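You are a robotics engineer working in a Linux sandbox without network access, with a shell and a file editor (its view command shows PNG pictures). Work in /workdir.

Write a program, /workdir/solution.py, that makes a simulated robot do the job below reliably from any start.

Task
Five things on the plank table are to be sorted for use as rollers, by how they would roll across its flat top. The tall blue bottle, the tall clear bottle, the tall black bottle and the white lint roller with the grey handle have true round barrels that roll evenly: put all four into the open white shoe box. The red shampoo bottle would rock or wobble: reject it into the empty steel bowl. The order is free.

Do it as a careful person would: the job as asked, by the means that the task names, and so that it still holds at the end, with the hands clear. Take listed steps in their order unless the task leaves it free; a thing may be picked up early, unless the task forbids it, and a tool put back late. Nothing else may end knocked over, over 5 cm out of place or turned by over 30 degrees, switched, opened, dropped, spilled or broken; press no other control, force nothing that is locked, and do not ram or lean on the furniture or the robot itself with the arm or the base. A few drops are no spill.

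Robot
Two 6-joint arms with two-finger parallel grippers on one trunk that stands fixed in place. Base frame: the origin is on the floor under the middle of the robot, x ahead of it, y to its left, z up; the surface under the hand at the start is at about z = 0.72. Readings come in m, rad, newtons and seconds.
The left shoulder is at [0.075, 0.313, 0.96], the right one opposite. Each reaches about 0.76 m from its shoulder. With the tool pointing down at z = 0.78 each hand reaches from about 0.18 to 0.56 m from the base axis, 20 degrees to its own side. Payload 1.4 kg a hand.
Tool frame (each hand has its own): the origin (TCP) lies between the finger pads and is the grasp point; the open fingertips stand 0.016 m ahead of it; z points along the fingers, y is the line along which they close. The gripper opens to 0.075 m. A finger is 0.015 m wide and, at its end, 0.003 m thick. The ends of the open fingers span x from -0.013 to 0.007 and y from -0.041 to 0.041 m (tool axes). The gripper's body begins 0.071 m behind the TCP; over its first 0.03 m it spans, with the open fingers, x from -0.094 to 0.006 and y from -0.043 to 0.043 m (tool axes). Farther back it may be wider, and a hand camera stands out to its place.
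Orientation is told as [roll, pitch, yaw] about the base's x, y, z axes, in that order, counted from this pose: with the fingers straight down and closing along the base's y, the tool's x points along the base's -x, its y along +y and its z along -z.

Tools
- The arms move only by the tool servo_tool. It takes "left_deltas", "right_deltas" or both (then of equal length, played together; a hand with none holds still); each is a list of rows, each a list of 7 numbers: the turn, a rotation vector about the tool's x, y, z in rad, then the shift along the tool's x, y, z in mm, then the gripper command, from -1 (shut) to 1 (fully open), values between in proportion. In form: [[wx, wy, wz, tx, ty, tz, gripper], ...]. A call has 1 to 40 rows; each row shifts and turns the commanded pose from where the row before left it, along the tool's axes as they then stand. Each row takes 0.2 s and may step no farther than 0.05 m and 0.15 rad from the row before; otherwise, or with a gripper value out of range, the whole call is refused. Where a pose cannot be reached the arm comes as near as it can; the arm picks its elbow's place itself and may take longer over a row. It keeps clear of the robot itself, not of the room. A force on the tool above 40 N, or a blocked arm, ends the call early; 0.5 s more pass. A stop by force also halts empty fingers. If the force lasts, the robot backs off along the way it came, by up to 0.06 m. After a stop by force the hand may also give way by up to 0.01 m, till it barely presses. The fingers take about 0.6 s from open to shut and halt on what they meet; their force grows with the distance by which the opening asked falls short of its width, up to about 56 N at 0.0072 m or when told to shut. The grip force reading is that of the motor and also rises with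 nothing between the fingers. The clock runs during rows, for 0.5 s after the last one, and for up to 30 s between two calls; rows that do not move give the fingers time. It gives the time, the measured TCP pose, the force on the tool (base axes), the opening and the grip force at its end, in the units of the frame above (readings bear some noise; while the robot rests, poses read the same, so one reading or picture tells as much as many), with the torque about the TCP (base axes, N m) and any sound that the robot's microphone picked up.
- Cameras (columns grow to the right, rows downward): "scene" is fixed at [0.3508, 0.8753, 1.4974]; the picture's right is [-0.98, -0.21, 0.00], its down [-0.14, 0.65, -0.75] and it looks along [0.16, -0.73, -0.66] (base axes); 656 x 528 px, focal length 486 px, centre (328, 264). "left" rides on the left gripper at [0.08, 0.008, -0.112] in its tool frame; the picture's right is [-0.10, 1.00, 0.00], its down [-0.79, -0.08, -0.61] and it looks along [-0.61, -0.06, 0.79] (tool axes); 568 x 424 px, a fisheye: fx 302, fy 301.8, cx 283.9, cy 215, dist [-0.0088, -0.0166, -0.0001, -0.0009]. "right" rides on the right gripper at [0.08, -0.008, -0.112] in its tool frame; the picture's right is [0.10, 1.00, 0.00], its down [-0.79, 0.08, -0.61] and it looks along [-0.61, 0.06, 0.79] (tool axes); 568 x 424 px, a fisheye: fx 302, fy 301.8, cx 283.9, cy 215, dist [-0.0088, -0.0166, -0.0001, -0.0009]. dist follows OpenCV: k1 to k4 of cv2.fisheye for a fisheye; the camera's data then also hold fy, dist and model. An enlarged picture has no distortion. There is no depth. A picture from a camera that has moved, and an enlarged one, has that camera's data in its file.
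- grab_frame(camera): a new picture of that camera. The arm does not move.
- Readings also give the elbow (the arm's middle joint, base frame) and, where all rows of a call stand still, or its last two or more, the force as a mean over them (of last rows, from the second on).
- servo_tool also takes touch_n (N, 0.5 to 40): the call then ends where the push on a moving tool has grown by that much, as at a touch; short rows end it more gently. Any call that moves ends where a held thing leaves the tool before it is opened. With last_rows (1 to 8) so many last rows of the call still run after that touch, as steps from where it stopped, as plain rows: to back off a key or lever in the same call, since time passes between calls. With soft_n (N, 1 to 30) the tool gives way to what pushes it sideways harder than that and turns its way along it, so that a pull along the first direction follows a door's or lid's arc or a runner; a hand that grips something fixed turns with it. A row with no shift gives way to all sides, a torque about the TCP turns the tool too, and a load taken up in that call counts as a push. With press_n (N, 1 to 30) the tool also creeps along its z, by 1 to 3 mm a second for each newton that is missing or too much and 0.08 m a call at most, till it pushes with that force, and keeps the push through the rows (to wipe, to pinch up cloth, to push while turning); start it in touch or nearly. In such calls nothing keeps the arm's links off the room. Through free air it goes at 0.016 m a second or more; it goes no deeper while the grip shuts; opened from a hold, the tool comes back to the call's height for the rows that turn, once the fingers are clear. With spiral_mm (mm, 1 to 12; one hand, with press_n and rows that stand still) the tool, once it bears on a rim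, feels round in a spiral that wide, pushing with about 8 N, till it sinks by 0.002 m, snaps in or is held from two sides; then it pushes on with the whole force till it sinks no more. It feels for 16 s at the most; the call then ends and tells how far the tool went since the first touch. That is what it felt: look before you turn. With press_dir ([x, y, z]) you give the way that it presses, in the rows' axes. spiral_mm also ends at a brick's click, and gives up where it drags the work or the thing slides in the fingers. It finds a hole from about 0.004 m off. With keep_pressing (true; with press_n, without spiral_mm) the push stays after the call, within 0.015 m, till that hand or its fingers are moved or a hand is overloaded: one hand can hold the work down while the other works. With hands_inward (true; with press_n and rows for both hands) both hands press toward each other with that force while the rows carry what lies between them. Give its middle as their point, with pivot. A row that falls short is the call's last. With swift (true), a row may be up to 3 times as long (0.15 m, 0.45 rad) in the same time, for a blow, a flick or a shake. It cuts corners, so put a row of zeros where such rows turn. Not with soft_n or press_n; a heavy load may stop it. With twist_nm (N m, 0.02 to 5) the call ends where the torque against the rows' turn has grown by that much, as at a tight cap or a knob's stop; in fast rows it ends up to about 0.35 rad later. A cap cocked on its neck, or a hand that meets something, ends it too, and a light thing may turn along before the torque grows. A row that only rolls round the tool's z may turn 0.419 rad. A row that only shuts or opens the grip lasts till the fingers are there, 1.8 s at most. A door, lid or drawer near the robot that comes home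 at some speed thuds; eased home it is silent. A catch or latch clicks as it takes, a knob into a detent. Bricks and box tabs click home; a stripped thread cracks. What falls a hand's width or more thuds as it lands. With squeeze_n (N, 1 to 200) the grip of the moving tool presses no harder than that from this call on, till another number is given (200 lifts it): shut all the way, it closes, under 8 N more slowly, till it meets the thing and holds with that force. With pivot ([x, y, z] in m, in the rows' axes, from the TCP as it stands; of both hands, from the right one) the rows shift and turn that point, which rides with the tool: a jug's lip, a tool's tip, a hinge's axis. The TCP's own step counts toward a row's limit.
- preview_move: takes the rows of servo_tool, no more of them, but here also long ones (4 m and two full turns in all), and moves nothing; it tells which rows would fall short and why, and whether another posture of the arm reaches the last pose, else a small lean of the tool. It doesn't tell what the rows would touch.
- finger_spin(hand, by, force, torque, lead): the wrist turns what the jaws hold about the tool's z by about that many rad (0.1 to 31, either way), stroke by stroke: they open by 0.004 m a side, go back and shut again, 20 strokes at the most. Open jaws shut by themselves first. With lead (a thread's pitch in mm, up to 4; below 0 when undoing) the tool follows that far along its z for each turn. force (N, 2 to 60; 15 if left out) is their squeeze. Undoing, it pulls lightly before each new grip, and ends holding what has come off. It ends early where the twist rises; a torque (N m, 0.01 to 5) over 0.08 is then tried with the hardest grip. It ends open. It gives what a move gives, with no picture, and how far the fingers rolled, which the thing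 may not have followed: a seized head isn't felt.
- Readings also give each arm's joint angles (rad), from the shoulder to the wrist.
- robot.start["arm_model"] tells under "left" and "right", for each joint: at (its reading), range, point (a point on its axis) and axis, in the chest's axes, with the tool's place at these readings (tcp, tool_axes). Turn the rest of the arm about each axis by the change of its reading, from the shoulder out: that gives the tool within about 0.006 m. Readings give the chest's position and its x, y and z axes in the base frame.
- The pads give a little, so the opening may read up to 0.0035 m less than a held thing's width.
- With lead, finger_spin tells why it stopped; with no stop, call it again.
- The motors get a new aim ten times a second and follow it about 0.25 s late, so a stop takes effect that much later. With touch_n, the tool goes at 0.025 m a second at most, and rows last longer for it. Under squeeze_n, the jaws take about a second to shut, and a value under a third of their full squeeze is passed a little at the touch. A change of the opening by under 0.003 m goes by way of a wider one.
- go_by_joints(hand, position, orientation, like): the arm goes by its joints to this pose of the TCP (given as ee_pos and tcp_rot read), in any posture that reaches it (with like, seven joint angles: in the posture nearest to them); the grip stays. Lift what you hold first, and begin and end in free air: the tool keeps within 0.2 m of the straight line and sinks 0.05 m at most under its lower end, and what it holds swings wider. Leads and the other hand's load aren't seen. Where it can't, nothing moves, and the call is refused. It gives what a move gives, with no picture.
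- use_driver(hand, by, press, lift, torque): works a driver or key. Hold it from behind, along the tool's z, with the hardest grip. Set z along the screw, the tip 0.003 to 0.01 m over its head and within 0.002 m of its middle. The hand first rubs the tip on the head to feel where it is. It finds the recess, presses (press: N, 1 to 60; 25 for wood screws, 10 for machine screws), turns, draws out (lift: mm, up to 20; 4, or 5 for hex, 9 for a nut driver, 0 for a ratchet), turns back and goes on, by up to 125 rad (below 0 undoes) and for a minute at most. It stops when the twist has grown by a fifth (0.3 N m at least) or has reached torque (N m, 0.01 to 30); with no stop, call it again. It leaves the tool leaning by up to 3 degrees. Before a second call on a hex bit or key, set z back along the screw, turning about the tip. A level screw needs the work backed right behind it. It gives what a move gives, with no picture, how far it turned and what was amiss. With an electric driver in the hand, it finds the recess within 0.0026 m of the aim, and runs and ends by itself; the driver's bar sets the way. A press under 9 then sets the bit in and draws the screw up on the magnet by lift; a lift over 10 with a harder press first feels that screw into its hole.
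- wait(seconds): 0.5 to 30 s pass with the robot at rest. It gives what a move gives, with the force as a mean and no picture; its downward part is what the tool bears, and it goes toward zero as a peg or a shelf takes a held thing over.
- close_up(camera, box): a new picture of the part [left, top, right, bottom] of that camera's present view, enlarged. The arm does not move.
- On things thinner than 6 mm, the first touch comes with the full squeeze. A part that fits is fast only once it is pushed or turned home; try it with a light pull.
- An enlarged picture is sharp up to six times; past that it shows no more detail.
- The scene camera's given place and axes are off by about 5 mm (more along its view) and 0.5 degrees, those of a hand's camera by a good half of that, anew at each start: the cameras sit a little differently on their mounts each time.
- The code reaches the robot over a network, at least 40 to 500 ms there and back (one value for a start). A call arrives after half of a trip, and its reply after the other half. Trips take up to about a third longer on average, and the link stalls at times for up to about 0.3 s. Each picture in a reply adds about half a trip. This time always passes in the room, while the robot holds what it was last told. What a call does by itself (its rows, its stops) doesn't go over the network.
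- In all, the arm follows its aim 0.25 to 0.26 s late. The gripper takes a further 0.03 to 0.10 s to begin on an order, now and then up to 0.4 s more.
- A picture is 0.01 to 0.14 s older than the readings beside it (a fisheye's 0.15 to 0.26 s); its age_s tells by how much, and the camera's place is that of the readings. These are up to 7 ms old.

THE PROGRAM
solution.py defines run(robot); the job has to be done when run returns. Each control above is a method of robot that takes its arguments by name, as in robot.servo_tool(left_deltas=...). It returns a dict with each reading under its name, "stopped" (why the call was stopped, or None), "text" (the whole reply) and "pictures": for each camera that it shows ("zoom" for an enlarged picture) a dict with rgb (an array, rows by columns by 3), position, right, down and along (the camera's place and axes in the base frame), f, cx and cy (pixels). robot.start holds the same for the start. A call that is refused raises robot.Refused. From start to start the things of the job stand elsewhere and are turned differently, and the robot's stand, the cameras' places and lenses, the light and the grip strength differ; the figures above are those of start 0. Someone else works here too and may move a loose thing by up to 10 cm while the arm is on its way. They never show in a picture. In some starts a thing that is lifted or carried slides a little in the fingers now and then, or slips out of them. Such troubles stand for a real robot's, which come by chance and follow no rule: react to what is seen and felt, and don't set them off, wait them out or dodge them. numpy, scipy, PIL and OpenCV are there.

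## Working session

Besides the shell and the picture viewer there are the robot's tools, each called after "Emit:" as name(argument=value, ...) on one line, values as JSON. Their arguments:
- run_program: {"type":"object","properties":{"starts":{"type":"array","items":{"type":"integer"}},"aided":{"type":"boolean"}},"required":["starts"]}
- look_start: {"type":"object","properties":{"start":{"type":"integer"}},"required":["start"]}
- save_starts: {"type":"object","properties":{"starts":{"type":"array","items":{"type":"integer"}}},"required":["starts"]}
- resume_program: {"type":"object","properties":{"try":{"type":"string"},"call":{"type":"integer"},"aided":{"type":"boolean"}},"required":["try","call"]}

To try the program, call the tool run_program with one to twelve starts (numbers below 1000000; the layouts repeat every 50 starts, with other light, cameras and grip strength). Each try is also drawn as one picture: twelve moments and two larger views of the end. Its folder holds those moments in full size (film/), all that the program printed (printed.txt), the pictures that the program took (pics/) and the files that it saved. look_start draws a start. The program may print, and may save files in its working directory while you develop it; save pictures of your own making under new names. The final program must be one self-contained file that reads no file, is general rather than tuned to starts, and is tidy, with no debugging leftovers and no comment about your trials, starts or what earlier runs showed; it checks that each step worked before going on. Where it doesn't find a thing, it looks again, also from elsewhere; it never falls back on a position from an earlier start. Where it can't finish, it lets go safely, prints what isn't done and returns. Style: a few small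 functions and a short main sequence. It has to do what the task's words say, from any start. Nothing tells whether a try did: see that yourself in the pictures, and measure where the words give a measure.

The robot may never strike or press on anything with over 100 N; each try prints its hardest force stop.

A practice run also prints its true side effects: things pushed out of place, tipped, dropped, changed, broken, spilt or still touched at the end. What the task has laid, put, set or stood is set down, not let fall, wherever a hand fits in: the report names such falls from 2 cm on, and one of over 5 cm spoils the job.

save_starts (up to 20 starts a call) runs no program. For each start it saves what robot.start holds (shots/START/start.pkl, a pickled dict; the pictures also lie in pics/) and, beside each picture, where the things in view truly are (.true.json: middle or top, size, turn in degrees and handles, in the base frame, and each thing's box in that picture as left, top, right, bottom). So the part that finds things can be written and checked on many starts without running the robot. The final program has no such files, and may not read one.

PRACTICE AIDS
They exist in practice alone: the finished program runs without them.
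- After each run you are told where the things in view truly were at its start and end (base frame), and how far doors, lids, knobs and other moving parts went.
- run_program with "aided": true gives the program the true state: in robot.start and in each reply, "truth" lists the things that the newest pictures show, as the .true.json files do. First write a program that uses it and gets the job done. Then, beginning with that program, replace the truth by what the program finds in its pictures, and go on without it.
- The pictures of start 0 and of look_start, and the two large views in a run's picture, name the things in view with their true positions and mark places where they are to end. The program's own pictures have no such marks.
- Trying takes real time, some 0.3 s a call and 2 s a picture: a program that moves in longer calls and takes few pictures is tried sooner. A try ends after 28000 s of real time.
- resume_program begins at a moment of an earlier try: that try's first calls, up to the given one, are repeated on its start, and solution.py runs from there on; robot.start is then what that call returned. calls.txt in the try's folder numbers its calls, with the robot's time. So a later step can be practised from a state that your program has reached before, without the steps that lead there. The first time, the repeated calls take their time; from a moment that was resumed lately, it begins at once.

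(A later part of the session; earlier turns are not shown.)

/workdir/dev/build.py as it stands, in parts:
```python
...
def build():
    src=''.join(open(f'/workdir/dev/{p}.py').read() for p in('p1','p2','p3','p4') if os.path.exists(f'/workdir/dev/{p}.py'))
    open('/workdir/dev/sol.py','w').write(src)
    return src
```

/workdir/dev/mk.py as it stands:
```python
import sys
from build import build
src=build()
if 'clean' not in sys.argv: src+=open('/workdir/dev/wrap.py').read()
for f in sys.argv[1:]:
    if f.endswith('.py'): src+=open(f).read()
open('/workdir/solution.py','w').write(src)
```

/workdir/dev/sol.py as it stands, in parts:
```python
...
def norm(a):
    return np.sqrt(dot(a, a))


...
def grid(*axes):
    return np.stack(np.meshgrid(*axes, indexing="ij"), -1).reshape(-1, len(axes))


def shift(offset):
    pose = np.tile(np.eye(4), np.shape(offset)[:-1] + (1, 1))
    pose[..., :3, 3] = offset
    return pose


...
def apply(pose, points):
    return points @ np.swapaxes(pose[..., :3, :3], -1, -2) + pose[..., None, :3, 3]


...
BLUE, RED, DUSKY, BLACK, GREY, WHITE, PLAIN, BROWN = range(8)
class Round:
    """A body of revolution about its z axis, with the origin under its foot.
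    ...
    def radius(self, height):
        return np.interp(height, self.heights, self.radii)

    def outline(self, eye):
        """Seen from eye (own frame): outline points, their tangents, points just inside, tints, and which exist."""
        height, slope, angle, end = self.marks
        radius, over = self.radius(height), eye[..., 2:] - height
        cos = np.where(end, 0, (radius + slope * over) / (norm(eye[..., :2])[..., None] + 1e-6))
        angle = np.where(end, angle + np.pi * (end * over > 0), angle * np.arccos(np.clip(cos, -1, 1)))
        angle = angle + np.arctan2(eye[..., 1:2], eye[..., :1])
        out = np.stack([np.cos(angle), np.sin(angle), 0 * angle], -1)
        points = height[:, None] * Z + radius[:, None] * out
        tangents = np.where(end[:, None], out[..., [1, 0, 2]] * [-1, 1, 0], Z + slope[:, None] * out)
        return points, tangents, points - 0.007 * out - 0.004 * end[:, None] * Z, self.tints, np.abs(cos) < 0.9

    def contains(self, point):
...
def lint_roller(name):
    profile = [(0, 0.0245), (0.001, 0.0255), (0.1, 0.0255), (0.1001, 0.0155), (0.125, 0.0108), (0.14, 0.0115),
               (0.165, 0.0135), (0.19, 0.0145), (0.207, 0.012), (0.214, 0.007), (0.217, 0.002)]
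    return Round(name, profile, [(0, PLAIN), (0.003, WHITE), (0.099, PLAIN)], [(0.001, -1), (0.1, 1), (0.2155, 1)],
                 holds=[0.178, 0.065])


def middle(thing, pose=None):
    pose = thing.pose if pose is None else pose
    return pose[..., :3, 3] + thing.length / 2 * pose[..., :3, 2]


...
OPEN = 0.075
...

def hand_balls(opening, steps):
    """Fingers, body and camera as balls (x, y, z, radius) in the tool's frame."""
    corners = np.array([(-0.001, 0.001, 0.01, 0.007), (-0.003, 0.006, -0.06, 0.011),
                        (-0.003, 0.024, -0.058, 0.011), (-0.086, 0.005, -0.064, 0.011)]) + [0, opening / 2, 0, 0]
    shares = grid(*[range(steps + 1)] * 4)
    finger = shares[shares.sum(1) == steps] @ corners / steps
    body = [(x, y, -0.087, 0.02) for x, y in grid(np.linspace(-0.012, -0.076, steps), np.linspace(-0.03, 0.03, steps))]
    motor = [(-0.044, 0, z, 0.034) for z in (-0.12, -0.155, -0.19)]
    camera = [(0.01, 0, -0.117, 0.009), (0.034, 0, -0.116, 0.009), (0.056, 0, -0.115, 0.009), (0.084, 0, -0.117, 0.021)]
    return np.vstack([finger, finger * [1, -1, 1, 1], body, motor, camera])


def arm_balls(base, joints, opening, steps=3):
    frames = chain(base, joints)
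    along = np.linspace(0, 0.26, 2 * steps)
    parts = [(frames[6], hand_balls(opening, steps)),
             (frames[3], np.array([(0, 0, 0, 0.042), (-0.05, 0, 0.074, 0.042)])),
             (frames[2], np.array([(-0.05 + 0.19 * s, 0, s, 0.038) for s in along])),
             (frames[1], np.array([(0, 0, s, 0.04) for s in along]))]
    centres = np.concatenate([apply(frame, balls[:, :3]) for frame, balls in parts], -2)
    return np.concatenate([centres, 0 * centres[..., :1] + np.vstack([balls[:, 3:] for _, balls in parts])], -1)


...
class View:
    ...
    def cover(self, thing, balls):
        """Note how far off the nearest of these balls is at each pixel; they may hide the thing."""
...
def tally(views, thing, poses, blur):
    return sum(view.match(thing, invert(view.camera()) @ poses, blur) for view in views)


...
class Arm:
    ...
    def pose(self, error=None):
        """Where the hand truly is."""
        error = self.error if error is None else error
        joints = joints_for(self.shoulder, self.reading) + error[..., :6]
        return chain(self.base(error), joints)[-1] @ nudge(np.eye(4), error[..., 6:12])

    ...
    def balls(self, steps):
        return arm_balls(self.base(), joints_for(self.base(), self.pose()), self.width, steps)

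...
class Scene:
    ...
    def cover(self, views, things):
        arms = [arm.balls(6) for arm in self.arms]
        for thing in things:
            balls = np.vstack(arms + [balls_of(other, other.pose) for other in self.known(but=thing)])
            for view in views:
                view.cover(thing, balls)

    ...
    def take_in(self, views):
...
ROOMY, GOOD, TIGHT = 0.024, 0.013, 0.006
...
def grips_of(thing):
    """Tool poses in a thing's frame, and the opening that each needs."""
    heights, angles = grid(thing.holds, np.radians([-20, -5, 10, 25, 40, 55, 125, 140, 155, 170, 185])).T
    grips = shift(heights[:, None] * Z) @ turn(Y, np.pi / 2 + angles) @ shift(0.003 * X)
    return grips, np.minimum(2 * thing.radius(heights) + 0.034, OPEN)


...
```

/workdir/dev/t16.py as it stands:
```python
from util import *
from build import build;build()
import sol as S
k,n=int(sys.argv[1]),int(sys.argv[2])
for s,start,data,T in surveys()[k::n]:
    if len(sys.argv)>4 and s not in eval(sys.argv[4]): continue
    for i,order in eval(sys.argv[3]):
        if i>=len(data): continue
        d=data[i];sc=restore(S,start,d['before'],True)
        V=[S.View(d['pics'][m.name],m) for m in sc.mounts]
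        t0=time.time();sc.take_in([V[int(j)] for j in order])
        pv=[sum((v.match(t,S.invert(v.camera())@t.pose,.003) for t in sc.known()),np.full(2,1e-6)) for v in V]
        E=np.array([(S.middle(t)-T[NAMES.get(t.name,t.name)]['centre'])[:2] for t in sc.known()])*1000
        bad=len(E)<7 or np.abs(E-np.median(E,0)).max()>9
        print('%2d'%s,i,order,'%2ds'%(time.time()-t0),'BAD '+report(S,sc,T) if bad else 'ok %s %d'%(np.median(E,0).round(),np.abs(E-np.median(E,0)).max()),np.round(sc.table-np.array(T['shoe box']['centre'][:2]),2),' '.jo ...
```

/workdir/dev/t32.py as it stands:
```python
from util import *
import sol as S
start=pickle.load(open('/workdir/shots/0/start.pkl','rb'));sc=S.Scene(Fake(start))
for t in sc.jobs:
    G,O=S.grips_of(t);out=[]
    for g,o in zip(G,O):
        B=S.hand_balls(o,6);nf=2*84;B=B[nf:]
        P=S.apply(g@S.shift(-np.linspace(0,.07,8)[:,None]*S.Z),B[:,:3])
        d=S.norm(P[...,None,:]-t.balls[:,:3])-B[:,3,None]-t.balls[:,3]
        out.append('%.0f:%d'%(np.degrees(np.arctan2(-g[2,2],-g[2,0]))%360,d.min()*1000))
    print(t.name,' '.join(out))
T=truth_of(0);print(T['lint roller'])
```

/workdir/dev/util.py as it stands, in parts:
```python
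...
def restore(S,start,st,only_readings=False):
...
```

View /workdir/dev/m1.png

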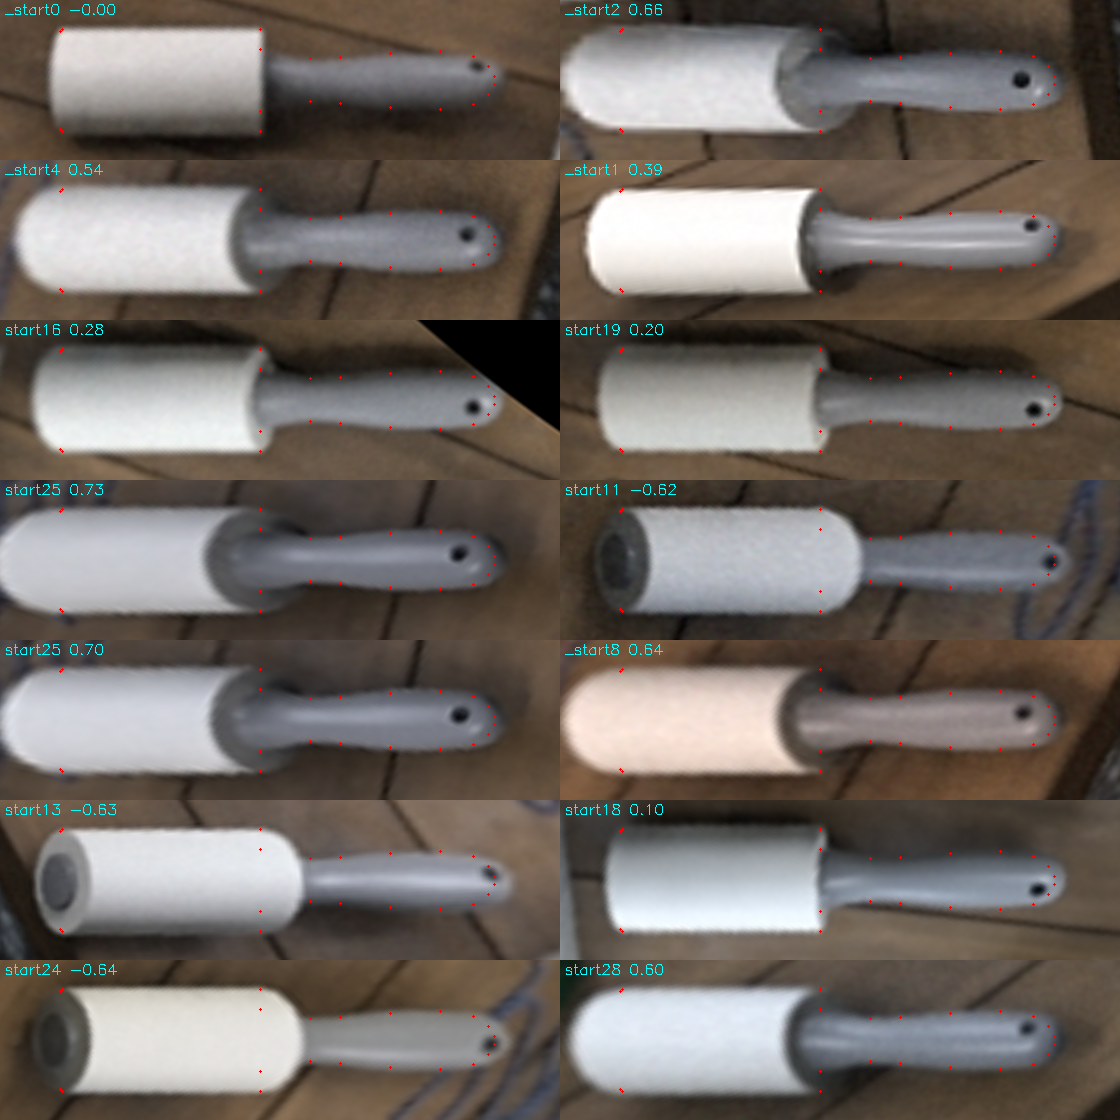

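```bash
cd /workdir/dev; python3 - <<'E'
def sub(f,a,b,n=1):
    s=open(f).read();assert s.count(a)>=1,(f,a);open(f,'w').write(s.replace(a,b))
sub('p1.py','''        return np.interp(height, self.heights, self.radii)
''','''        return np.interp(height, self.heights, self.radii, 0, 0)
''')
sub('p1.py','''        return points, tangents, points - 0.007 * out - 0.004 * end[:, None] * Z, self.tints, np.abs(cos) < 0.9
''','''        exist = (np.abs(cos) < 0.9) & ((end * over <= 0) | (self.radius(height + 0.002 * end) < radius - 0.002))
        return points, tangents, points - 0.007 * out - 0.004 * end[:, None] * Z, self.tints, exist
''')
sub('p1.py','''    return Round(name, profile, [(0, PLAIN), (0.003, WHITE), (0.099, PLAIN)], [(0.001, -1), (0.1, 1), (0.2155, 1)],
                 holds=[0.178, 0.065])
''','''    rims = [(0.001, -1), (0.001, 1), (0.1, -1), (0.1, 1), (0.2155, 1)]
    return Round(name, profile, [(0, PLAIN), (0.003, WHITE), (0.099, PLAIN)], rims, holds=[0.178, 0.065])
''')
sub('p3.py','''    """Tool poses in a thing's frame, and the opening that each needs."""
''','''    """Tool poses in a thing's frame at which only the fingers touch it, and the opening that each needs."""
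''')
sub('p3.py','''    return grips, np.minimum(2 * thing.radius(heights) + 0.034, OPEN)
''','''    gaps = norm(apply(grips, HAND[:, :3])[:, :, None] - thing.balls[:, :3]) - HAND[:, 3:] - thing.balls[:, 3]
    clear = gaps.min((1, 2)) > GOOD
    return grips[clear], np.minimum(2 * thing.radius(heights[clear]) + 0.034, OPEN)
''')
sub('p1.py','''def hand_balls(opening, steps):
    """Fingers, body and camera as balls (x, y, z, radius) in the tool's frame."""
    corners = np.array([(-0.001, 0.001, 0.01, 0.007), (-0.003, 0.006, -0.06, 0.011),
                        (-0.003, 0.024, -0.058, 0.011), (-0.086, 0.005, -0.064, 0.011)]) + [0, opening / 2, 0, 0]
    shares = grid(*[range(steps + 1)] * 4)
    finger = shares[shares.sum(1) == steps] @ corners / steps
    body = [(x, y, -0.087, 0.02) for x, y in grid(np.linspace(-0.012, -0.076, steps), np.linspace(-0.03, 0.03, steps))]
    motor = [(-0.044, 0, z, 0.034) for z in (-0.12, -0.155, -0.19)]
    camera = [(0.01, 0, -0.117, 0.009), (0.034, 0, -0.116, 0.009), (0.056, 0, -0.115, 0.009), (0.084, 0, -0.117, 0.021)]
    return np.vstack([finger, finger * [1, -1, 1, 1], body, motor, camera])
''','''def finger_balls(opening, steps):
    """The fingers as balls (x, y, z, radius) in the tool's frame."""
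    corners = np.array([(-0.001, 0.001, 0.01, 0.007), (-0.003, 0.006, -0.06, 0.011),
                        (-0.003, 0.024, -0.058, 0.011), (-0.086, 0.005, -0.064, 0.011)]) + [0, opening / 2, 0, 0]
    shares = grid(*[range(steps + 1)] * 4)
    finger = shares[shares.sum(1) == steps] @ corners / steps
    return np.vstack([finger, finger * [1, -1, 1, 1]])


def hand_balls(steps):
    body = [(x, y, -0.087, 0.02) for x, y in grid(np.linspace(-0.012, -0.076, steps), np.linspace(-0.03, 0.03, steps))]
    motor = [(-0.044, 0, z, 0.034) for z in (-0.12, -0.155, -0.19)]
    camera = [(0.01, 0, -0.117, 0.009), (0.034, 0, -0.116, 0.009), (0.056, 0, -0.115, 0.009), (0.084, 0, -0.117, 0.021)]
    return np.vstack([body, motor, camera])
''')
sub('p1.py','''    parts = [(frames[6], hand_balls(opening, steps)),''','''    parts = [(frames[6], finger_balls(opening, steps)), (frames[6], hand_balls(steps)),''')
sub('p3.py','''    gaps = norm(apply(grips, HAND[:, :3])[:, :, None] - thing.balls[:, :3]) - HAND[:, 3:] - thing.balls[:, 3]
''','''    hand = hand_balls(3)
    gaps = norm(apply(grips, hand[:, :3])[:, :, None] - thing.balls[:, :3]) - hand[:, 3:] - thing.balls[:, 3]
''')
E
cp sol.py sol_b.py; export OMP_NUM_THREADS=1; python3 -c "from build import build;build()"; sed -i 's/B=S.hand_balls(o,6);nf=2\*84;B=B\[nf:\]/B=S.hand_balls(6)/' t32.py; python3 t32.py | head -5
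cat > t34.py <<'E'
# along-axis score profile of the lying roller in survey looks
from util import *
import sol as S,sol_b as B,glob
D=pickle.load(open('cam0.pkl','rb'))+pickle.load(open('cam1.pkl','rb'))
for d in D:
    if d['arm'] or d['tag']!='survey' or d['n']!='00': continue
    R='/workdir/runs/'+d['run'].strip('/');L=pickle.load(open(R+'/look%s.pkl'%d['n'],'rb'));o=L['truth']['lint roller'];out=[]
    for M in (B,S):
        sc=restore(M,pickle.load(open(R+'/start.pkl','rb')),L['before'],True);sc.take_in([M.View(L['pics'][m.name],m) for m in sc.mounts])
        t=sc.roller;sc.cover(sc.views,[t]);P=t.pose@M.shift(np.arange(-.024,.025,.006)[:,None]*M.Z);sh,m=M.tally(sc.views,t,P,.0024)
        out.append(' '.join('%d'%x for x in 100*m/sh)+' e%s sh%.1f'%((1000*(M.middle(t)-o['centre'])[:2]).round(),sh[4]))
    print(d['run'][-7:],' | '.join(out),flush=True)
E
(timeout 560 python3 t34.py & timeout 560 python3 t9.py "range(0,30)" > t9.txt; wait); cat t9.txt | awk -F'|' '{printf "%s |", substr($1,1,7); for(i=5;i<=NF;i++) printf "%s|", $i; print ""}'
```

```text
red shampoo bottle 340:25 355:45 10:52 25:52 40:52 55:52 125:52 140:52 155:52 170:41 185:26
clear bottle 340:29 355:51 10:52 25:52 40:53 55:53 125:53 140:52 155:52 170:49 185:30
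black bottle 340:29 355:51 10:49 25:46 40:44 55:43 125:44 140:46 155:48 170:49 185:31
blue bottle 340:29 355:51 10:50 25:48 40:47 55:46 125:47 140:48 155:49 170:50 185:31
lint roller 340:33 355:53 10:50 25:43 40:38 55:33 125:37 140:43 155:50 170:53 185:35 340:39 355:42 10:37 25:14 155:34 170:42 185:37
_start0 44 50 56 67 88 69 59 52 48 e[ 2. -2.] sh2.2 | 37 44 50 61 85 61 57 49 45 e[ 2. -2.] sh1.9
_start2 57 56 68 73 74 70 60 52 46 e[2. 2.] sh2.3 | 54 54 64 68 72 67 56 47 41 e[2. 2.] sh2.0
_start4 56 61 63 70 72 69 60 53 49 e[-3. -4.] sh2.3 | 53 57 61 68 71 66 54 46 43 e[-3. -4.] sh2.0
_start1 59 63 69 73 79 69 58 53 47 e[ 5. -1.] sh2.2 | 53 57 63 66 79 64 54 46 40 e[ 4. -2.] sh1.9
start16 45 51 56 64 72 64 53 49 45 e[ 3. -3.] sh2.0 | 40 47 51 59 68 62 49 42 39 e[ 3. -3.] sh1.7
start19 36 36 43 55 68 55 46 43 37 e[ 6. -2.] sh2.1 | 31 31 38 51 65 50 39 35 31 e[ 5. -1.] sh1.8
start25 56 60 65 72 72 71 65 55 51 e[-5.  2.] sh2.1 | 55 59 62 68 70 68 59 50 47 e[-5.  2.] sh1.9
start11 40 44 49 60 76 68 59 58 54 e[-1. -0.] sh1.9 | 34 37 49 58 74 61 53 52 47 e[-1. -0.] sh1.7
start25 58 63 70 73 72 71 63 56 50 e[-4.  2.] sh2.6 | 57 61 65 68 69 67 55 49 44 e[-4.  2.] sh2.3
_start8 56 57 61 68 71 65 60 50 45 e[-3.  3.] sh2.8 | 52 52 55 62 69 63 54 44 39 e[-2.  3.] sh2.5
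start13 47 50 57 76 86 71 58 53 50 e[-1.  2.] sh2.3 | 41 44 53 70 82 67 51 46 45 e[-1.  1.] sh2.0
 0 21s  | lin l g170 17/22 T0 | lin l g25 19/19|
 1 15s  | lin l g155 14/22 T0 | lin l g25 15/15|
 2 13s  | lin l g170 15/22 T0 | lin l g25 17/17|
 3 19s  | lin l g-5 15/22 T0 | lin l g10 18/18|
 4 26s  | lin l g185 14/23 T0 | lin l g40 16/16|
 5 19s  | lin l g170 15/23 T0 | lin l g40 16/16|
 6 25s  | lin l g185 14/22 T0 | lin l g40 16/16|
 7 22s  | lin l g185 14/23 T0 | lin l g40 16/16|
 8 11s  | lin l g185 15/22 T0 | lin l g25 17/17|
 9 16s  | lin l g155 14/22 T0 | lin l g40 16/16|
10 18s  | lin l g10 14/22 T0 | lin l g25 16/16|
11 16s  | lin l g-20  4/22 T0 | lin l g10 15/15|
12 22s  | lin l g-20 13/22 T0 | lin l g10 16/16|
13 26s  | lin l g10 16/22 T0 | lin l g25 18/18|
14 15s  | lin l g10 15/15|
15 17s  | lin l g10 13/22 T0 | lin l g25 16/16|
16 22s  | lin l g40 16/16|
17 21s  | lin l g10 16/16|
18 17s  | lin l g25 12/16|
19 17s  | lin l g40 16/16|
20 13s  | lin l g155 14/22 T0 | lin l g25 16/16|
21 20s  | lin l g155 14/22 T0 | lin l g40 16/16|
22 26s  | lin l g185 14/23 T0 | lin l g40 16/16|
23 13s  | lin l g155 16/22 T0 | lin l g25 17/17|
24 20s  | lin l g-20  8/22 T0 | lin l g10 18/18|
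25 17s  | lin l g170 14/22 T0 | lin l g25 16/16|
26 16s  | lin l g10 17/17|
27 14s  | lin l g10 19/19|
28 10s  | lin l g155 16/22 T0 | lin l g25 17/17|
```

```bash
cd /workdir/dev; python3 - <<'E'
def sub(f,b,a,n=1):
    s=open(f).read();assert s.count(a)>=1,(f,a);open(f,'w').write(s.replace(a,b))
sub('p1.py','''        return np.interp(height, self.heights, self.radii)
''','''        return np.interp(height, self.heights, self.radii, 0, 0)
''')
sub('p1.py','''        return points, tangents, points - 0.007 * out - 0.004 * end[:, None] * Z, self.tints, np.abs(cos) < 0.9
''','''        exist = (np.abs(cos) < 0.9) & ((end * over <= 0) | (self.radius(height + 0.002 * end) < radius - 0.002))
        return points, tangents, points - 0.007 * out - 0.004 * end[:, None] * Z, self.tints, exist
''')
sub('p1.py','''    rims = [(0.001, -1), (0.1, 1), (0.2155, 1)]
''','''    rims = [(0.001, -1), (0.001, 1), (0.1, -1), (0.1, 1), (0.2155, 1)]
''')
E
export OMP_NUM_THREADS=1; python3 mk.py; (python3 t16.py 0 2 "[(0,'012')]" > b0.txt & python3 t16.py 1 2 "[(0,'012')]" > b1.txt; wait); cat b0.txt b1.txt | cut -c1-200
```

```text
 1 0 012 20s ok [ 3. -2.] 1 [-0.25 -0.03] 79 86 86
15 0 012 48s ok [2. 0.] 2 [-0.26 -0.05] 78 88 81
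19 0 012 34s ok [ 3. -1.] 3 [-0.26 -0.05] 80 89 84
22 0 012 20s ok [1. 0.] 3 [-0.26 -0.04] 87 87 86
24 0 012 17s ok [-4. -1.] 1 [-0.27 -0.05] 84 87 85
12 0 012 18s ok [-2. -5.] 1 [-0.26 -0.05] 79 87 86
17 0 012 18s ok [-1. -2.] 3 [-0.26 -0.04] 72 90 86
20 0 012 20s ok [ 0. -3.] 2 [-0.27 -0.05] 80 86 85
 5 0 012 18s ok [ 0. -3.] 1 [-0.26 -0.05] 87 88 85
 6 0 012 18s ok [3. 1.] 3 [-0.26 -0.04] 87 89 84
 8 0 012 21s ok [-2.  2.] 1 [-0.28 -0.04] 83 87 82
10 0 012 21s ok [-1.  1.] 1 [-0.27 -0.04] 84 87 82
 4 0 012 15s ok [-3. -3.] 2 [-0.26 -0.05] 77 88 86
27 0 012 25s ok [-0. -3.] 0 [-0.26 -0.07] 83 90 84
28 0 012 18s ok [-0.  1.] 1 [-0.27 -0.04] 80 84 89
11 0 012 18s ok [-1. -1.] 1 [-0.26 -0.05] 81 88 85
16 0 012 24s ok [ 2. -3.] 1 [-0.26 -0.05] 75 82 85
21 0 012 18s ok [ 2. -4.] 1 [-0.26 -0.05] 85 86 83
23 0 012 21s ok [ 3. -1.] 1 [-0.27 -0.04] 86 88 86
25 0 012 24s ok [-2.  2.] 3 [-0.28 -0.04] 80 88 83
14 0 012 19s ok [0. 2.] 5 [-0.26 -0.04] 82 89 83
18 0 012 18s ok [2. 0.] 1 [-0.26 -0.05] 77 86 87
 3 0 012 17s ok [-1. -2.] 2 [-0.26 -0.04] 90 86 82
50 0 012 16s ok [ 2. -6.] 1 [-0.26 -0.11] 79 87 89
 7 0 012 20s ok [-2.  1.] 0 [-0.26 -0.04] 87 87 81
 9 0 012 17s ok [ 1. -2.] 1 [-0.26 -0.05] 83 88 81
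 2 0 012 19s ok [2. 2.] 2 [-0.27 -0.04] 82 89 86
 0 0 012 16s ok [-1. -2.] 2 [-0.26 -0.09] 89 87 89
13 0 012 19s ok [2. 2.] 3 [-0.26 -0.04] 84 90 89
```

Emit:
run_program(starts=[53,55,56,57,59,60,62,69], aided=true)

```text
start 53: the program ran to its end; ended at 564 s after 274 calls; force stops 0; side effects: none; picture: runs/014_start53/film.png
truly, at the start (base frame, m): lint roller middle [0.548, 0.424, 0.746], turned 136.0 degrees; shoe box middle [0.662, 0.105, 0.778], turned 90.0 degrees; empty black bottle middle [0.602, -0.111, 0.829], turned 168.0 degrees; empty clear bottle middle [0.488, 0.106, 0.819], turned 89.0 degrees; empty blue bottle middle [0.506, 0.242, 0.839], turned -136.0 degrees; red shampoo bottle middle [0.505, -0.103, 0.794], turned 20.0 degrees; bright steel rinse bowl middle [0.512, -0.359, 0.748], turned 90.0 degrees; lid middle [0.505, -0.103, 0.863], turned 20.0 degrees; lid middle [0.488, 0.106, 0.913], turned 89.0 degrees; lid middle [0.602, -0.111, 0.933], turned 168.0 degrees; lid middle [0.506, 0.242, 0.953], turned -137.0 degrees
truly, at the end (base frame, m): lint roller middle [0.618, 0.19, 0.832], turned 163.0 degrees; shoe box middle [0.662, 0.105, 0.778], turned 90.0 degrees; empty black bottle middle [0.654, 0.099, 0.833], turned -166.0 degrees; empty clear bottle middle [0.654, 0.018, 0.823], turned 89.0 degrees; empty blue bottle middle [0.689, 0.186, 0.843], turned -136.0 degrees; red shampoo bottle middle [0.515, -0.358, 0.798], turned -21.0 degrees; bright steel rinse bowl middle [0.512, -0.359, 0.748], turned 90.0 degrees; lid middle [0.515, -0.358, 0.867], turned -21.0 degrees; lid middle [0.689, 0.186, 0.957], turned -136.0 degrees; lid middle [0.654, 0.099, 0.937], turned -166.0 degrees
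truly, parts that move: clothes peg jaw turns from 0 (shut) to 15 (open) degrees: -0 at the start, -0 to -0 on the way, -0 at the end; clothes peg jaw turns from 0 (shut) to 15 (open) degrees: -0 at the start, -0 to -0 on the way, -0 at the end; clothes peg jaw turns from 0 (shut) to 15 (open) degrees: -0 at the start, -0 to -0 on the way, -0 at the end; clothes peg jaw turns from 0 (shut) to 15 (open) degrees: -0 at the start, -0 to -0 on the way, -0 at the end; clothes peg jaw turns from 0 (shut) to 15 (open) degrees: -0 at the start, -0 to -0 on the way, -0 at the end; clothes peg jaw turns from 0 (shut) to 15 (open) degrees: -0 at the start, -0 to -0 on the way, -0 at the end; glass case lid turns from 0 (shut) to 105 (open) degrees: -0 at the start, -0 to -0 on the way, -0 at the end; soap pump slides from 0 (shut) to 13 (open) mm: -0 at the start, -0 to -0 on the way, -0 at the end
All five things are sorted.

start 55: the program ran to its end; ended at 520 s after 225 calls; force stops 0; side effects: none; picture: runs/014_start55/film.png
truly, at the start (base frame, m): lint roller middle [0.516, 0.376, 0.746], turned 49.0 degrees; shoe box middle [0.662, 0.105, 0.778], turned 90.0 degrees; empty black bottle middle [0.517, -0.036, 0.829], turned 10.0 degrees; empty clear bottle middle [0.446, 0.091, 0.819], turned -14.0 degrees; empty blue bottle middle [0.476, 0.181, 0.839], turned -60.0 degrees; red shampoo bottle middle [0.503, -0.144, 0.794], turned 94.0 degrees; bright steel rinse bowl middle [0.534, -0.343, 0.748], turned -17.0 degrees; lid middle [0.503, -0.144, 0.863], turned 94.0 degrees; lid middle [0.517, -0.036, 0.933], turned 10.0 degrees; lid middle [0.476, 0.181, 0.953], turned -60.0 degrees; green basket middle [0.752, -0.244, 0.751],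 turned 93.0 degrees; clothes peg jaw middle [0.755, -0.277, 0.729], turned to -0.0 degrees (shut 0.0, open 15.0); clothes peg middle [0.751, -0.27, 0.729], turned -177.0 degrees; clothes peg jaw middle [0.758, -0.304, 0.729], turned to -0.0 degrees (shut 0.0, open 15.0); clothes peg middle [0.754, -0.297, 0.729], turned 176.0 degrees; clothes peg jaw middle [0.758, -0.25, 0.729], turned to -0.0 degrees (shut 0.0, open 15.0)
truly, at the end (base frame, m): lint roller middle [0.618, 0.212, 0.832], turned 164.0 degrees; shoe box middle [0.662, 0.105, 0.778], turned 90.0 degrees; empty black bottle middle [0.652, 0.102, 0.833], turned 48.0 degrees; empty clear bottle middle [0.653, 0.018, 0.823], turned -27.0 degrees; empty blue bottle middle [0.683, 0.186, 0.843], turned -61.0 degrees; red shampoo bottle middle [0.538, -0.345, 0.798], turned 69.0 degrees; bright steel rinse bowl middle [0.534, -0.343, 0.748], turned -17.0 degrees; lid middle [0.538, -0.345, 0.867], turned 69.0 degrees; lid middle [0.683, 0.186, 0.957], turned -61.0 degrees; lid middle [0.652, 0.102, 0.937], turned 48.0 degrees
truly, parts that move: clothes peg jaw turns from 0 (shut) to 15 (open) degrees: -0 at the start, -0 to -0 on the way, -0 at the end; clothes peg jaw turns from 0 (shut) to 15 (open) degrees: -0 at the start, -0 to -0 on the way, -0 at the end; clothes peg jaw turns from 0 (shut) to 15 (open) degrees: -0 at the start, -0 to -0 on the way, -0 at the end; clothes peg jaw turns from 0 (shut) to 15 (open) degrees: -0 at the start, -0 to -0 on the way, -0 at the end; clothes peg jaw turns from 0 (shut) to 15 (open) degrees: -0 at the start, -0 to -0 on the way, -0 at the end; clothes peg jaw turns from 0 (shut) to 15 (open) degrees: -0 at the start, -0 to -0 on the way, -0 at the end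; glass case lid turns from 0 (shut) to 105 (open) degrees: -0 at the start, -0 to -0 on the way, -0 at the end; soap pump slides from 0 (shut) to 13 (open) mm: -0 at the start, -0 to -0 on the way, -0 at the end
All five things are sorted.

start 56: the program ran to its end; ended at 435 s after 183 calls; force stops 0; side effects: none; picture: runs/014_start56/film.png
truly, at the start (base frame, m): lint roller middle [0.471, 0.347, 0.746], turned 3.0 degrees; shoe box middle [0.612, 0.105, 0.778], turned 90.0 degrees; empty black bottle middle [0.438, -0.031, 0.829], turned -96.0 degrees; empty clear bottle middle [0.391, 0.121, 0.819], turned -75.0 degrees; empty blue bottle middle [0.452, 0.209, 0.839], turned -110.0 degrees; red shampoo bottle middle [0.46, -0.125, 0.794], turned 85.0 degrees; bright steel rinse bowl middle [0.472, -0.337, 0.748], turned -158.0 degrees; lid middle [0.438, -0.031, 0.933], turned -97.0 degrees; lid middle [0.46, -0.125, 0.863], turned 85.0 degrees; lid middle [0.391, 0.121, 0.913], turned -76.0 degrees; lid middle [0.452, 0.209, 0.953], turned -110.0 degrees
truly, at the end (base frame, m): lint roller middle [0.564, 0.211, 0.832], turned 96.0 degrees; shoe box middle [0.612, 0.105, 0.778], turned 90.0 degrees; empty black bottle middle [0.625, 0.155, 0.833], turned -103.0 degrees; empty clear bottle middle [0.639, 0.02, 0.823], turned -68.0 degrees; empty blue bottle middle [0.576, 0.059, 0.843], turned -124.0 degrees; red shampoo bottle middle [0.478, -0.336, 0.798], turned 59.0 degrees; bright steel rinse bowl middle [0.472, -0.337, 0.748], turned -158.0 degrees; lid middle [0.478, -0.336, 0.867], turned 59.0 degrees; lid middle [0.576, 0.059, 0.957], turned -124.0 degrees; lid middle [0.625, 0.155, 0.937], turned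 -103.0 degrees
truly, parts that move: clothes peg jaw turns from 0 (shut) to 15 (open) degrees: -0 at the start, -0 to -0 on the way, -0 at the end; clothes peg jaw turns from 0 (shut) to 15 (open) degrees: -0 at the start, -0 to -0 on the way, -0 at the end; clothes peg jaw turns from 0 (shut) to 15 (open) degrees: -0 at the start, -0 to -0 on the way, -0 at the end; clothes peg jaw turns from 0 (shut) to 15 (open) degrees: -0 at the start, -0 to -0 on the way, -0 at the end; clothes peg jaw turns from 0 (shut) to 15 (open) degrees: -0 at the start, -0 to -0 on the way, -0 at the end; soap pump slides from 0 (shut) to 13 (open) mm: -0 at the start, -0 to -0 on the way, -0 at the end; glass case lid turns from 0 (shut) to 105 (open) degrees: -0 at the start, -0 to -0 on the way, -0 at the end; stain remover spray trigger turns from 0 (shut) to 20 (open) degrees: -0 at the start, -0 to -0 on the way, -0 at the end
All five things are sorted.

start 57: the program ran to its end; ended at 393 s after 199 calls; force stops 0; side effects: none; picture: runs/014_start57/film.png
truly, at the start (base frame, m): lint roller middle [0.444, 0.35, 0.746], turned 101.0 degrees; shoe box middle [0.612, 0.105, 0.778], turned 90.0 degrees; empty black bottle middle [0.42, 0.01, 0.829], turned -162.0 degrees; empty clear bottle middle [0.395, 0.116, 0.819], turned 1.0 degrees; empty blue bottle middle [0.47, 0.17, 0.839], turned 90.0 degrees; red shampoo bottle middle [0.389, -0.118, 0.794], turned 14.0 degrees; bright steel rinse bowl middle [0.463, -0.308, 0.748], turned 75.0 degrees; lid middle [0.395, 0.116, 0.913], turned 0.0 degrees; lid middle [0.47, 0.17, 0.953], turned 90.0 degrees; lid middle [0.42, 0.01, 0.933], turned -162.0 degrees; lid middle [0.389, -0.118, 0.863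], turned 14.0 degrees
truly, at the end (base frame, m): lint roller middle [0.565, 0.149, 0.832], turned 163.0 degrees; shoe box middle [0.612, 0.105, 0.778], turned 90.0 degrees; empty black bottle middle [0.635, 0.102, 0.833], turned -111.0 degrees; empty clear bottle middle [0.606, 0.018, 0.823], turned 0.0 degrees; empty blue bottle middle [0.637, 0.189, 0.843], turned 90.0 degrees; red shampoo bottle middle [0.47, -0.309, 0.798], turned -12.0 degrees; bright steel rinse bowl middle [0.463, -0.308, 0.748], turned 75.0 degrees; lid middle [0.47, -0.309, 0.867], turned -12.0 degrees; lid middle [0.637, 0.189, 0.957], turned 90.0 degrees; lid middle [0.635, 0.102, 0.937], turned -111.0 degrees; lid middle [0.606, 0.018, 0.917], turned 0.0 degrees
truly, parts that move: clothes peg jaw turns from 0 (shut) to 15 (open) degrees: -0 at the start, -0 to -0 on the way, -0 at the end; clothes peg jaw turns from 0 (shut) to 15 (open) degrees: -0 at the start, -0 to -0 on the way, -0 at the end; clothes peg jaw turns from 0 (shut) to 15 (open) degrees: -0 at the start, -0 to -0 on the way, -0 at the end; clothes peg jaw turns from 0 (shut) to 15 (open) degrees: -0 at the start, -0 to -0 on the way, -0 at the end; clothes peg jaw turns from 0 (shut) to 15 (open) degrees: -0 at the start, -0 to -0 on the way, -0 at the end; clothes peg jaw turns from 0 (shut) to 15 (open) degrees: -0 at the start, -0 to -0 on the way, -0 at the end; glass case lid turns from 0 (shut) to 105 (open) degrees: -0 at the start, -0 to -0 on the way, -0 at the end; soap pump slides from 0 (shut) to 13 (open) mm: -0 at the start, -0 to -0 on the way, -0 at the end
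the lint roller is not where it was
All five things are sorted.

start 59: the program ran to its end; ended at 401 s after 221 calls; force stops 0; side effects: none; picture: runs/014_start59/film.png
truly, at the start (base frame, m): lint roller middle [0.526, 0.438, 0.746], turned 58.0 degrees; shoe box middle [0.662, 0.105, 0.778], turned 90.0 degrees; empty black bottle middle [0.464, -0.019, 0.829], turned 33.0 degrees; empty clear bottle middle [0.513, 0.083, 0.819], turned 1.0 degrees; empty blue bottle middle [0.501, 0.194, 0.839], turned 119.0 degrees; red shampoo bottle middle [0.452, -0.121, 0.794], turned -1.0 degrees; bright steel rinse bowl middle [0.562, -0.409, 0.748], turned 93.0 degrees; lid middle [0.452, -0.121, 0.863], turned -1.0 degrees; lid middle [0.464, -0.019, 0.933], turned 33.0 degrees; lid middle [0.501, 0.194, 0.953], turned 119.0 degrees; green basket middle [0.752, -0.244, 0.751], turned 93.0 degrees; clothes peg jaw middle [0.755, -0.277, 0.729], turned to -0.0 degrees (shut 0.0, open 15.0); clothes peg middle [0.751, -0.27, 0.729], turned -177.0 degrees; clothes peg jaw middle [0.758, -0.304, 0.729], turned to -0.0 degrees (shut 0.0, open 15.0); clothes peg middle [0.754, -0.297, 0.729], turned 176.0 degrees; clothes peg jaw middle [0.758, -0.25, 0.729], turned to -0.0 degrees (shut 0.0, open 15.0)
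truly, at the end (base frame, m): lint roller middle [0.618, 0.191, 0.832], turned 165.0 degrees; shoe box middle [0.662, 0.105, 0.778], turned 90.0 degrees; empty black bottle middle [0.654, 0.099, 0.833], turned 71.0 degrees; empty clear bottle middle [0.654, 0.018, 0.823], turned -12.0 degrees; empty blue bottle middle [0.687, 0.186, 0.843], turned 119.0 degrees; red shampoo bottle middle [0.561, -0.405, 0.798], turned -40.0 degrees; bright steel rinse bowl middle [0.562, -0.409, 0.748], turned 93.0 degrees; lid middle [0.561, -0.405, 0.867], turned -40.0 degrees; lid middle [0.687, 0.186, 0.957], turned 119.0 degrees; lid middle [0.654, 0.099, 0.937], turned 71.0 degrees
truly, parts that move: clothes peg jaw turns from 0 (shut) to 15 (open) degrees: -0 at the start, -0 to -0 on the way, -0 at the end; clothes peg jaw turns from 0 (shut) to 15 (open) degrees: -0 at the start, -0 to -0 on the way, -0 at the end; clothes peg jaw turns from 0 (shut) to 15 (open) degrees: -0 at the start, -0 to -0 on the way, -0 at the end; clothes peg jaw turns from 0 (shut) to 15 (open) degrees: -0 at the start, -0 to -0 on the way, -0 at the end; clothes peg jaw turns from 0 (shut) to 15 (open) degrees: -0 at the start, -0 to -0 on the way, -0 at the end; clothes peg jaw turns from 0 (shut) to 15 (open) degrees: -0 at the start, -0 to -0 on the way, -0 at the end; soap pump slides from 0 (shut) to 13 (open) mm: -0 at the start, -0 to -0 on the way, -0 at the end; drying time dial turns from -60 (shut) to 60 (open) degrees: -60 at the start, -60 to -60 on the way, -60 at the end
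All five things are sorted.

start 60: the program ran to its end; ended at 521 s after 250 calls; force stops 0; side effects: none; picture: runs/014_start60/film.png
truly, at the start (base frame, m): lint roller middle [0.514, 0.418, 0.746], turned 121.0 degrees; shoe box middle [0.662, 0.105, 0.778], turned 90.0 degrees; empty black bottle middle [0.482, -0.033, 0.829], turned 120.0 degrees; empty clear bottle middle [0.438, 0.118, 0.819], turned -99.0 degrees; empty blue bottle middle [0.495, 0.202, 0.839], turned 92.0 degrees; red shampoo bottle middle [0.53, -0.12, 0.794], turned 90.0 degrees; bright steel rinse bowl middle [0.508, -0.309, 0.748], turned 17.0 degrees; lid middle [0.482, -0.033, 0.933], turned 120.0 degrees; lid middle [0.438, 0.118, 0.913], turned -99.0 degrees; lid middle [0.53, -0.12, 0.863], turned 90.0 degrees; lid middle [0.495, 0.202, 0.953], turned 92.0 degrees
truly, at the end (base frame, m): lint roller middle [0.618, 0.192, 0.832], turned -177.0 degrees; shoe box middle [0.662, 0.105, 0.778], turned 90.0 degrees; empty black bottle middle [0.695, 0.199, 0.833], turned 144.0 degrees; empty clear bottle middle [0.66, 0.09, 0.823], turned -80.0 degrees; empty blue bottle middle [0.619, 0.013, 0.843], turned 77.0 degrees; red shampoo bottle middle [0.508, -0.315, 0.798], turned 40.0 degrees; bright steel rinse bowl middle [0.501, -0.315, 0.748], turned 18.0 degrees; lid middle [0.508, -0.315, 0.867], turned 40.0 degrees; lid middle [0.695, 0.199, 0.937], turned 144.0 degrees; lid middle [0.619, 0.013, 0.957], turned 77.0 degrees
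truly, parts that move: clothes peg jaw turns from 0 (shut) to 15 (open) degrees: -0 at the start, -0 to -0 on the way, -0 at the end; clothes peg jaw turns from 0 (shut) to 15 (open) degrees: -0 at the start, -0 to -0 on the way, -0 at the end; clothes peg jaw turns from 0 (shut) to 15 (open) degrees: -0 at the start, -0 to -0 on the way, -0 at the end; clothes peg jaw turns from 0 (shut) to 15 (open) degrees: -0 at the start, -0 to -0 on the way, -0 at the end; clothes peg jaw turns from 0 (shut) to 15 (open) degrees: -0 at the start, -0 to -0 on the way, -0 at the end; clothes peg jaw turns from 0 (shut) to 15 (open) degrees: -0 at the start, -0 to -0 on the way, -0 at the end; drying time dial turns from -60 (shut) to 60 (open) degrees: -60 at the start, -60 to -60 on the way, -60 at the end; glass case lid turns from 0 (shut) to 105 (open) degrees: -0 at the start, -0 to -0 on the way, -0 at the end
stopped in row 14 (right hand): the held thing left the tool; the commanded pose is now the measured one
the right hand has lost its load
the lint roller is not where it was
All five things are sorted.

start 62: the program ran to its end; ended at 499 s after 222 calls; force stops 0; side effects: none; picture: runs/014_start62/film.png
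truly, at the start (base frame, m): lint roller middle [0.518, 0.373, 0.746], turned -136.0 degrees; shoe box middle [0.612, 0.105, 0.778], turned 90.0 degrees; empty black bottle middle [0.452, 0.004, 0.829], turned -7.0 degrees; empty clear bottle middle [0.405, 0.09, 0.819], turned -101.0 degrees; empty blue bottle middle [0.442, 0.227, 0.839], turned 172.0 degrees; red shampoo bottle middle [0.449, -0.103, 0.794], turned 134.0 degrees; bright steel rinse bowl middle [0.493, -0.364, 0.748], turned 68.0 degrees; lid middle [0.449, -0.103, 0.863], turned 134.0 degrees; lid middle [0.452, 0.004, 0.933], turned -7.0 degrees; lid middle [0.442, 0.227, 0.953], turned 171.0 degrees; green basket middle [0.702, -0.244, 0.751], turned 93.0 degrees; clothes peg middle [0.701, -0.27, 0.729], turned -177.0 degrees; clothes peg middle [0.704, -0.297, 0.729], turned 176.0 degrees; lid middle [0.405, 0.09, 0.913], turned -101.0 degrees
truly, at the end (base frame, m): lint roller middle [0.564, -0.009, 0.832], turned -169.0 degrees; shoe box middle [0.612, 0.105, 0.778], turned 90.0 degrees; empty black bottle middle [0.635, 0.17, 0.833], turned 45.0 degrees; empty clear bottle middle [0.635, 0.015, 0.823], turned -104.0 degrees; empty blue bottle middle [0.606, 0.082, 0.843], turned 158.0 degrees; red shampoo bottle middle [0.496, -0.364, 0.798], turned 95.0 degrees; bright steel rinse bowl middle [0.493, -0.364, 0.748], turned 68.0 degrees; lid middle [0.496, -0.364, 0.867], turned 95.0 degrees; lid middle [0.635, 0.17, 0.937], turned 45.0 degrees; lid middle [0.606, 0.082, 0.957], turned 158.0 degrees
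truly, parts that move: clothes peg jaw turns from 0 (shut) to 15 (open) degrees: -0 at the start, -0 to -0 on the way, -0 at the end; clothes peg jaw turns from 0 (shut) to 15 (open) degrees: -0 at the start, -0 to -0 on the way, -0 at the end; clothes peg jaw turns from 0 (shut) to 15 (open) degrees: -0 at the start, -0 to -0 on the way, -0 at the end; clothes peg jaw turns from 0 (shut) to 15 (open) degrees: -0 at the start, -0 to -0 on the way, -0 at the end; clothes peg jaw turns from 0 (shut) to 15 (open) degrees: -0 at the start, -0 to -0 on the way, -0 at the end; clothes peg jaw turns from 0 (shut) to 15 (open) degrees: -0 at the start, -0 to -0 on the way, -0 at the end; soap pump slides from 0 (shut) to 13 (open) mm: -0 at the start, -0 to -0 on the way, -0 at the end; glass case lid turns from 0 (shut) to 105 (open) degrees: -0 at the start, -0 to -0 on the way, -0 at the end
All five things are sorted.

start 69: the program ran to its end; ended at 509 s after 213 calls; force stops 0; side effects: none; picture: runs/014_start69/film.png
truly, at the start (base frame, m): lint roller middle [0.532, 0.36, 0.746], turned -68.0 degrees; shoe box middle [0.662, 0.055, 0.778], turned 90.0 degrees; empty black bottle middle [0.444, -0.061, 0.829], turned -9.0 degrees; empty clear bottle middle [0.465, 0.035, 0.819], turned -166.0 degrees; empty blue bottle middle [0.478, 0.149, 0.839], turned 39.0 degrees; red shampoo bottle middle [0.508, -0.15, 0.794], turned 102.0 degrees; bright steel rinse bowl middle [0.498, -0.364, 0.748], turned 76.0 degrees; lid middle [0.444, -0.061, 0.933], turned -9.0 degrees; lid middle [0.465, 0.035, 0.913], turned -166.0 degrees; lid middle [0.508, -0.15, 0.863], turned 102.0 degrees; lid middle [0.478, 0.149, 0.953], turned 39.0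 degrees
truly, at the end (base frame, m): lint roller middle [0.649, 0.143, 0.832], turned 171.0 degrees; shoe box middle [0.662, 0.055, 0.778], turned 90.0 degrees; empty clear bottle middle [0.66, -0.033, 0.823], turned -165.0 degrees; empty blue bottle middle [0.275, 0.318, 0.03], turned 54.0 degrees; red shampoo bottle middle [0.501, -0.363, 0.798], turned 64.0 degrees; bright steel rinse bowl middle [0.498, -0.364, 0.748], turned 76.0 degrees; lid middle [0.501, -0.363, 0.867], turned 64.0 degrees
truly, parts that move: clothes peg jaw turns from 0 (shut) to 15 (open) degrees: -0 at the start, -0 to -0 on the way, -0 at the end; clothes peg jaw turns from 0 (shut) to 15 (open) degrees: -0 at the start, -0 to -0 on the way, -0 at the end; clothes peg jaw turns from 0 (shut) to 15 (open) degrees: -0 at the start, -0 to -0 on the way, -0 at the end; clothes peg jaw turns from 0 (shut) to 15 (open) degrees: -0 at the start, -0 to -0 on the way, -0 at the end; clothes peg jaw turns from 0 (shut) to 15 (open) degrees: -0 at the start, -0 to -0 on the way, -0 at the end; soap pump slides from 0 (shut) to 13 (open) mm: -0 at the start, -0 to -0 on the way, -0 at the end; stain remover spray trigger turns from 0 (shut) to 20 (open) degrees: -0 at the start, -0 to -0 on the way, -0 at the end; drying time dial turns from -60 (shut) to 60 (open) degrees: -60 at the start, -60 to -60 on the way, -60 at the end
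stopped in row 20 (left hand): the held thing left the tool; the commanded pose is now the measured one
the left hand has lost its load
Not done: black bottle, blue bottle
```

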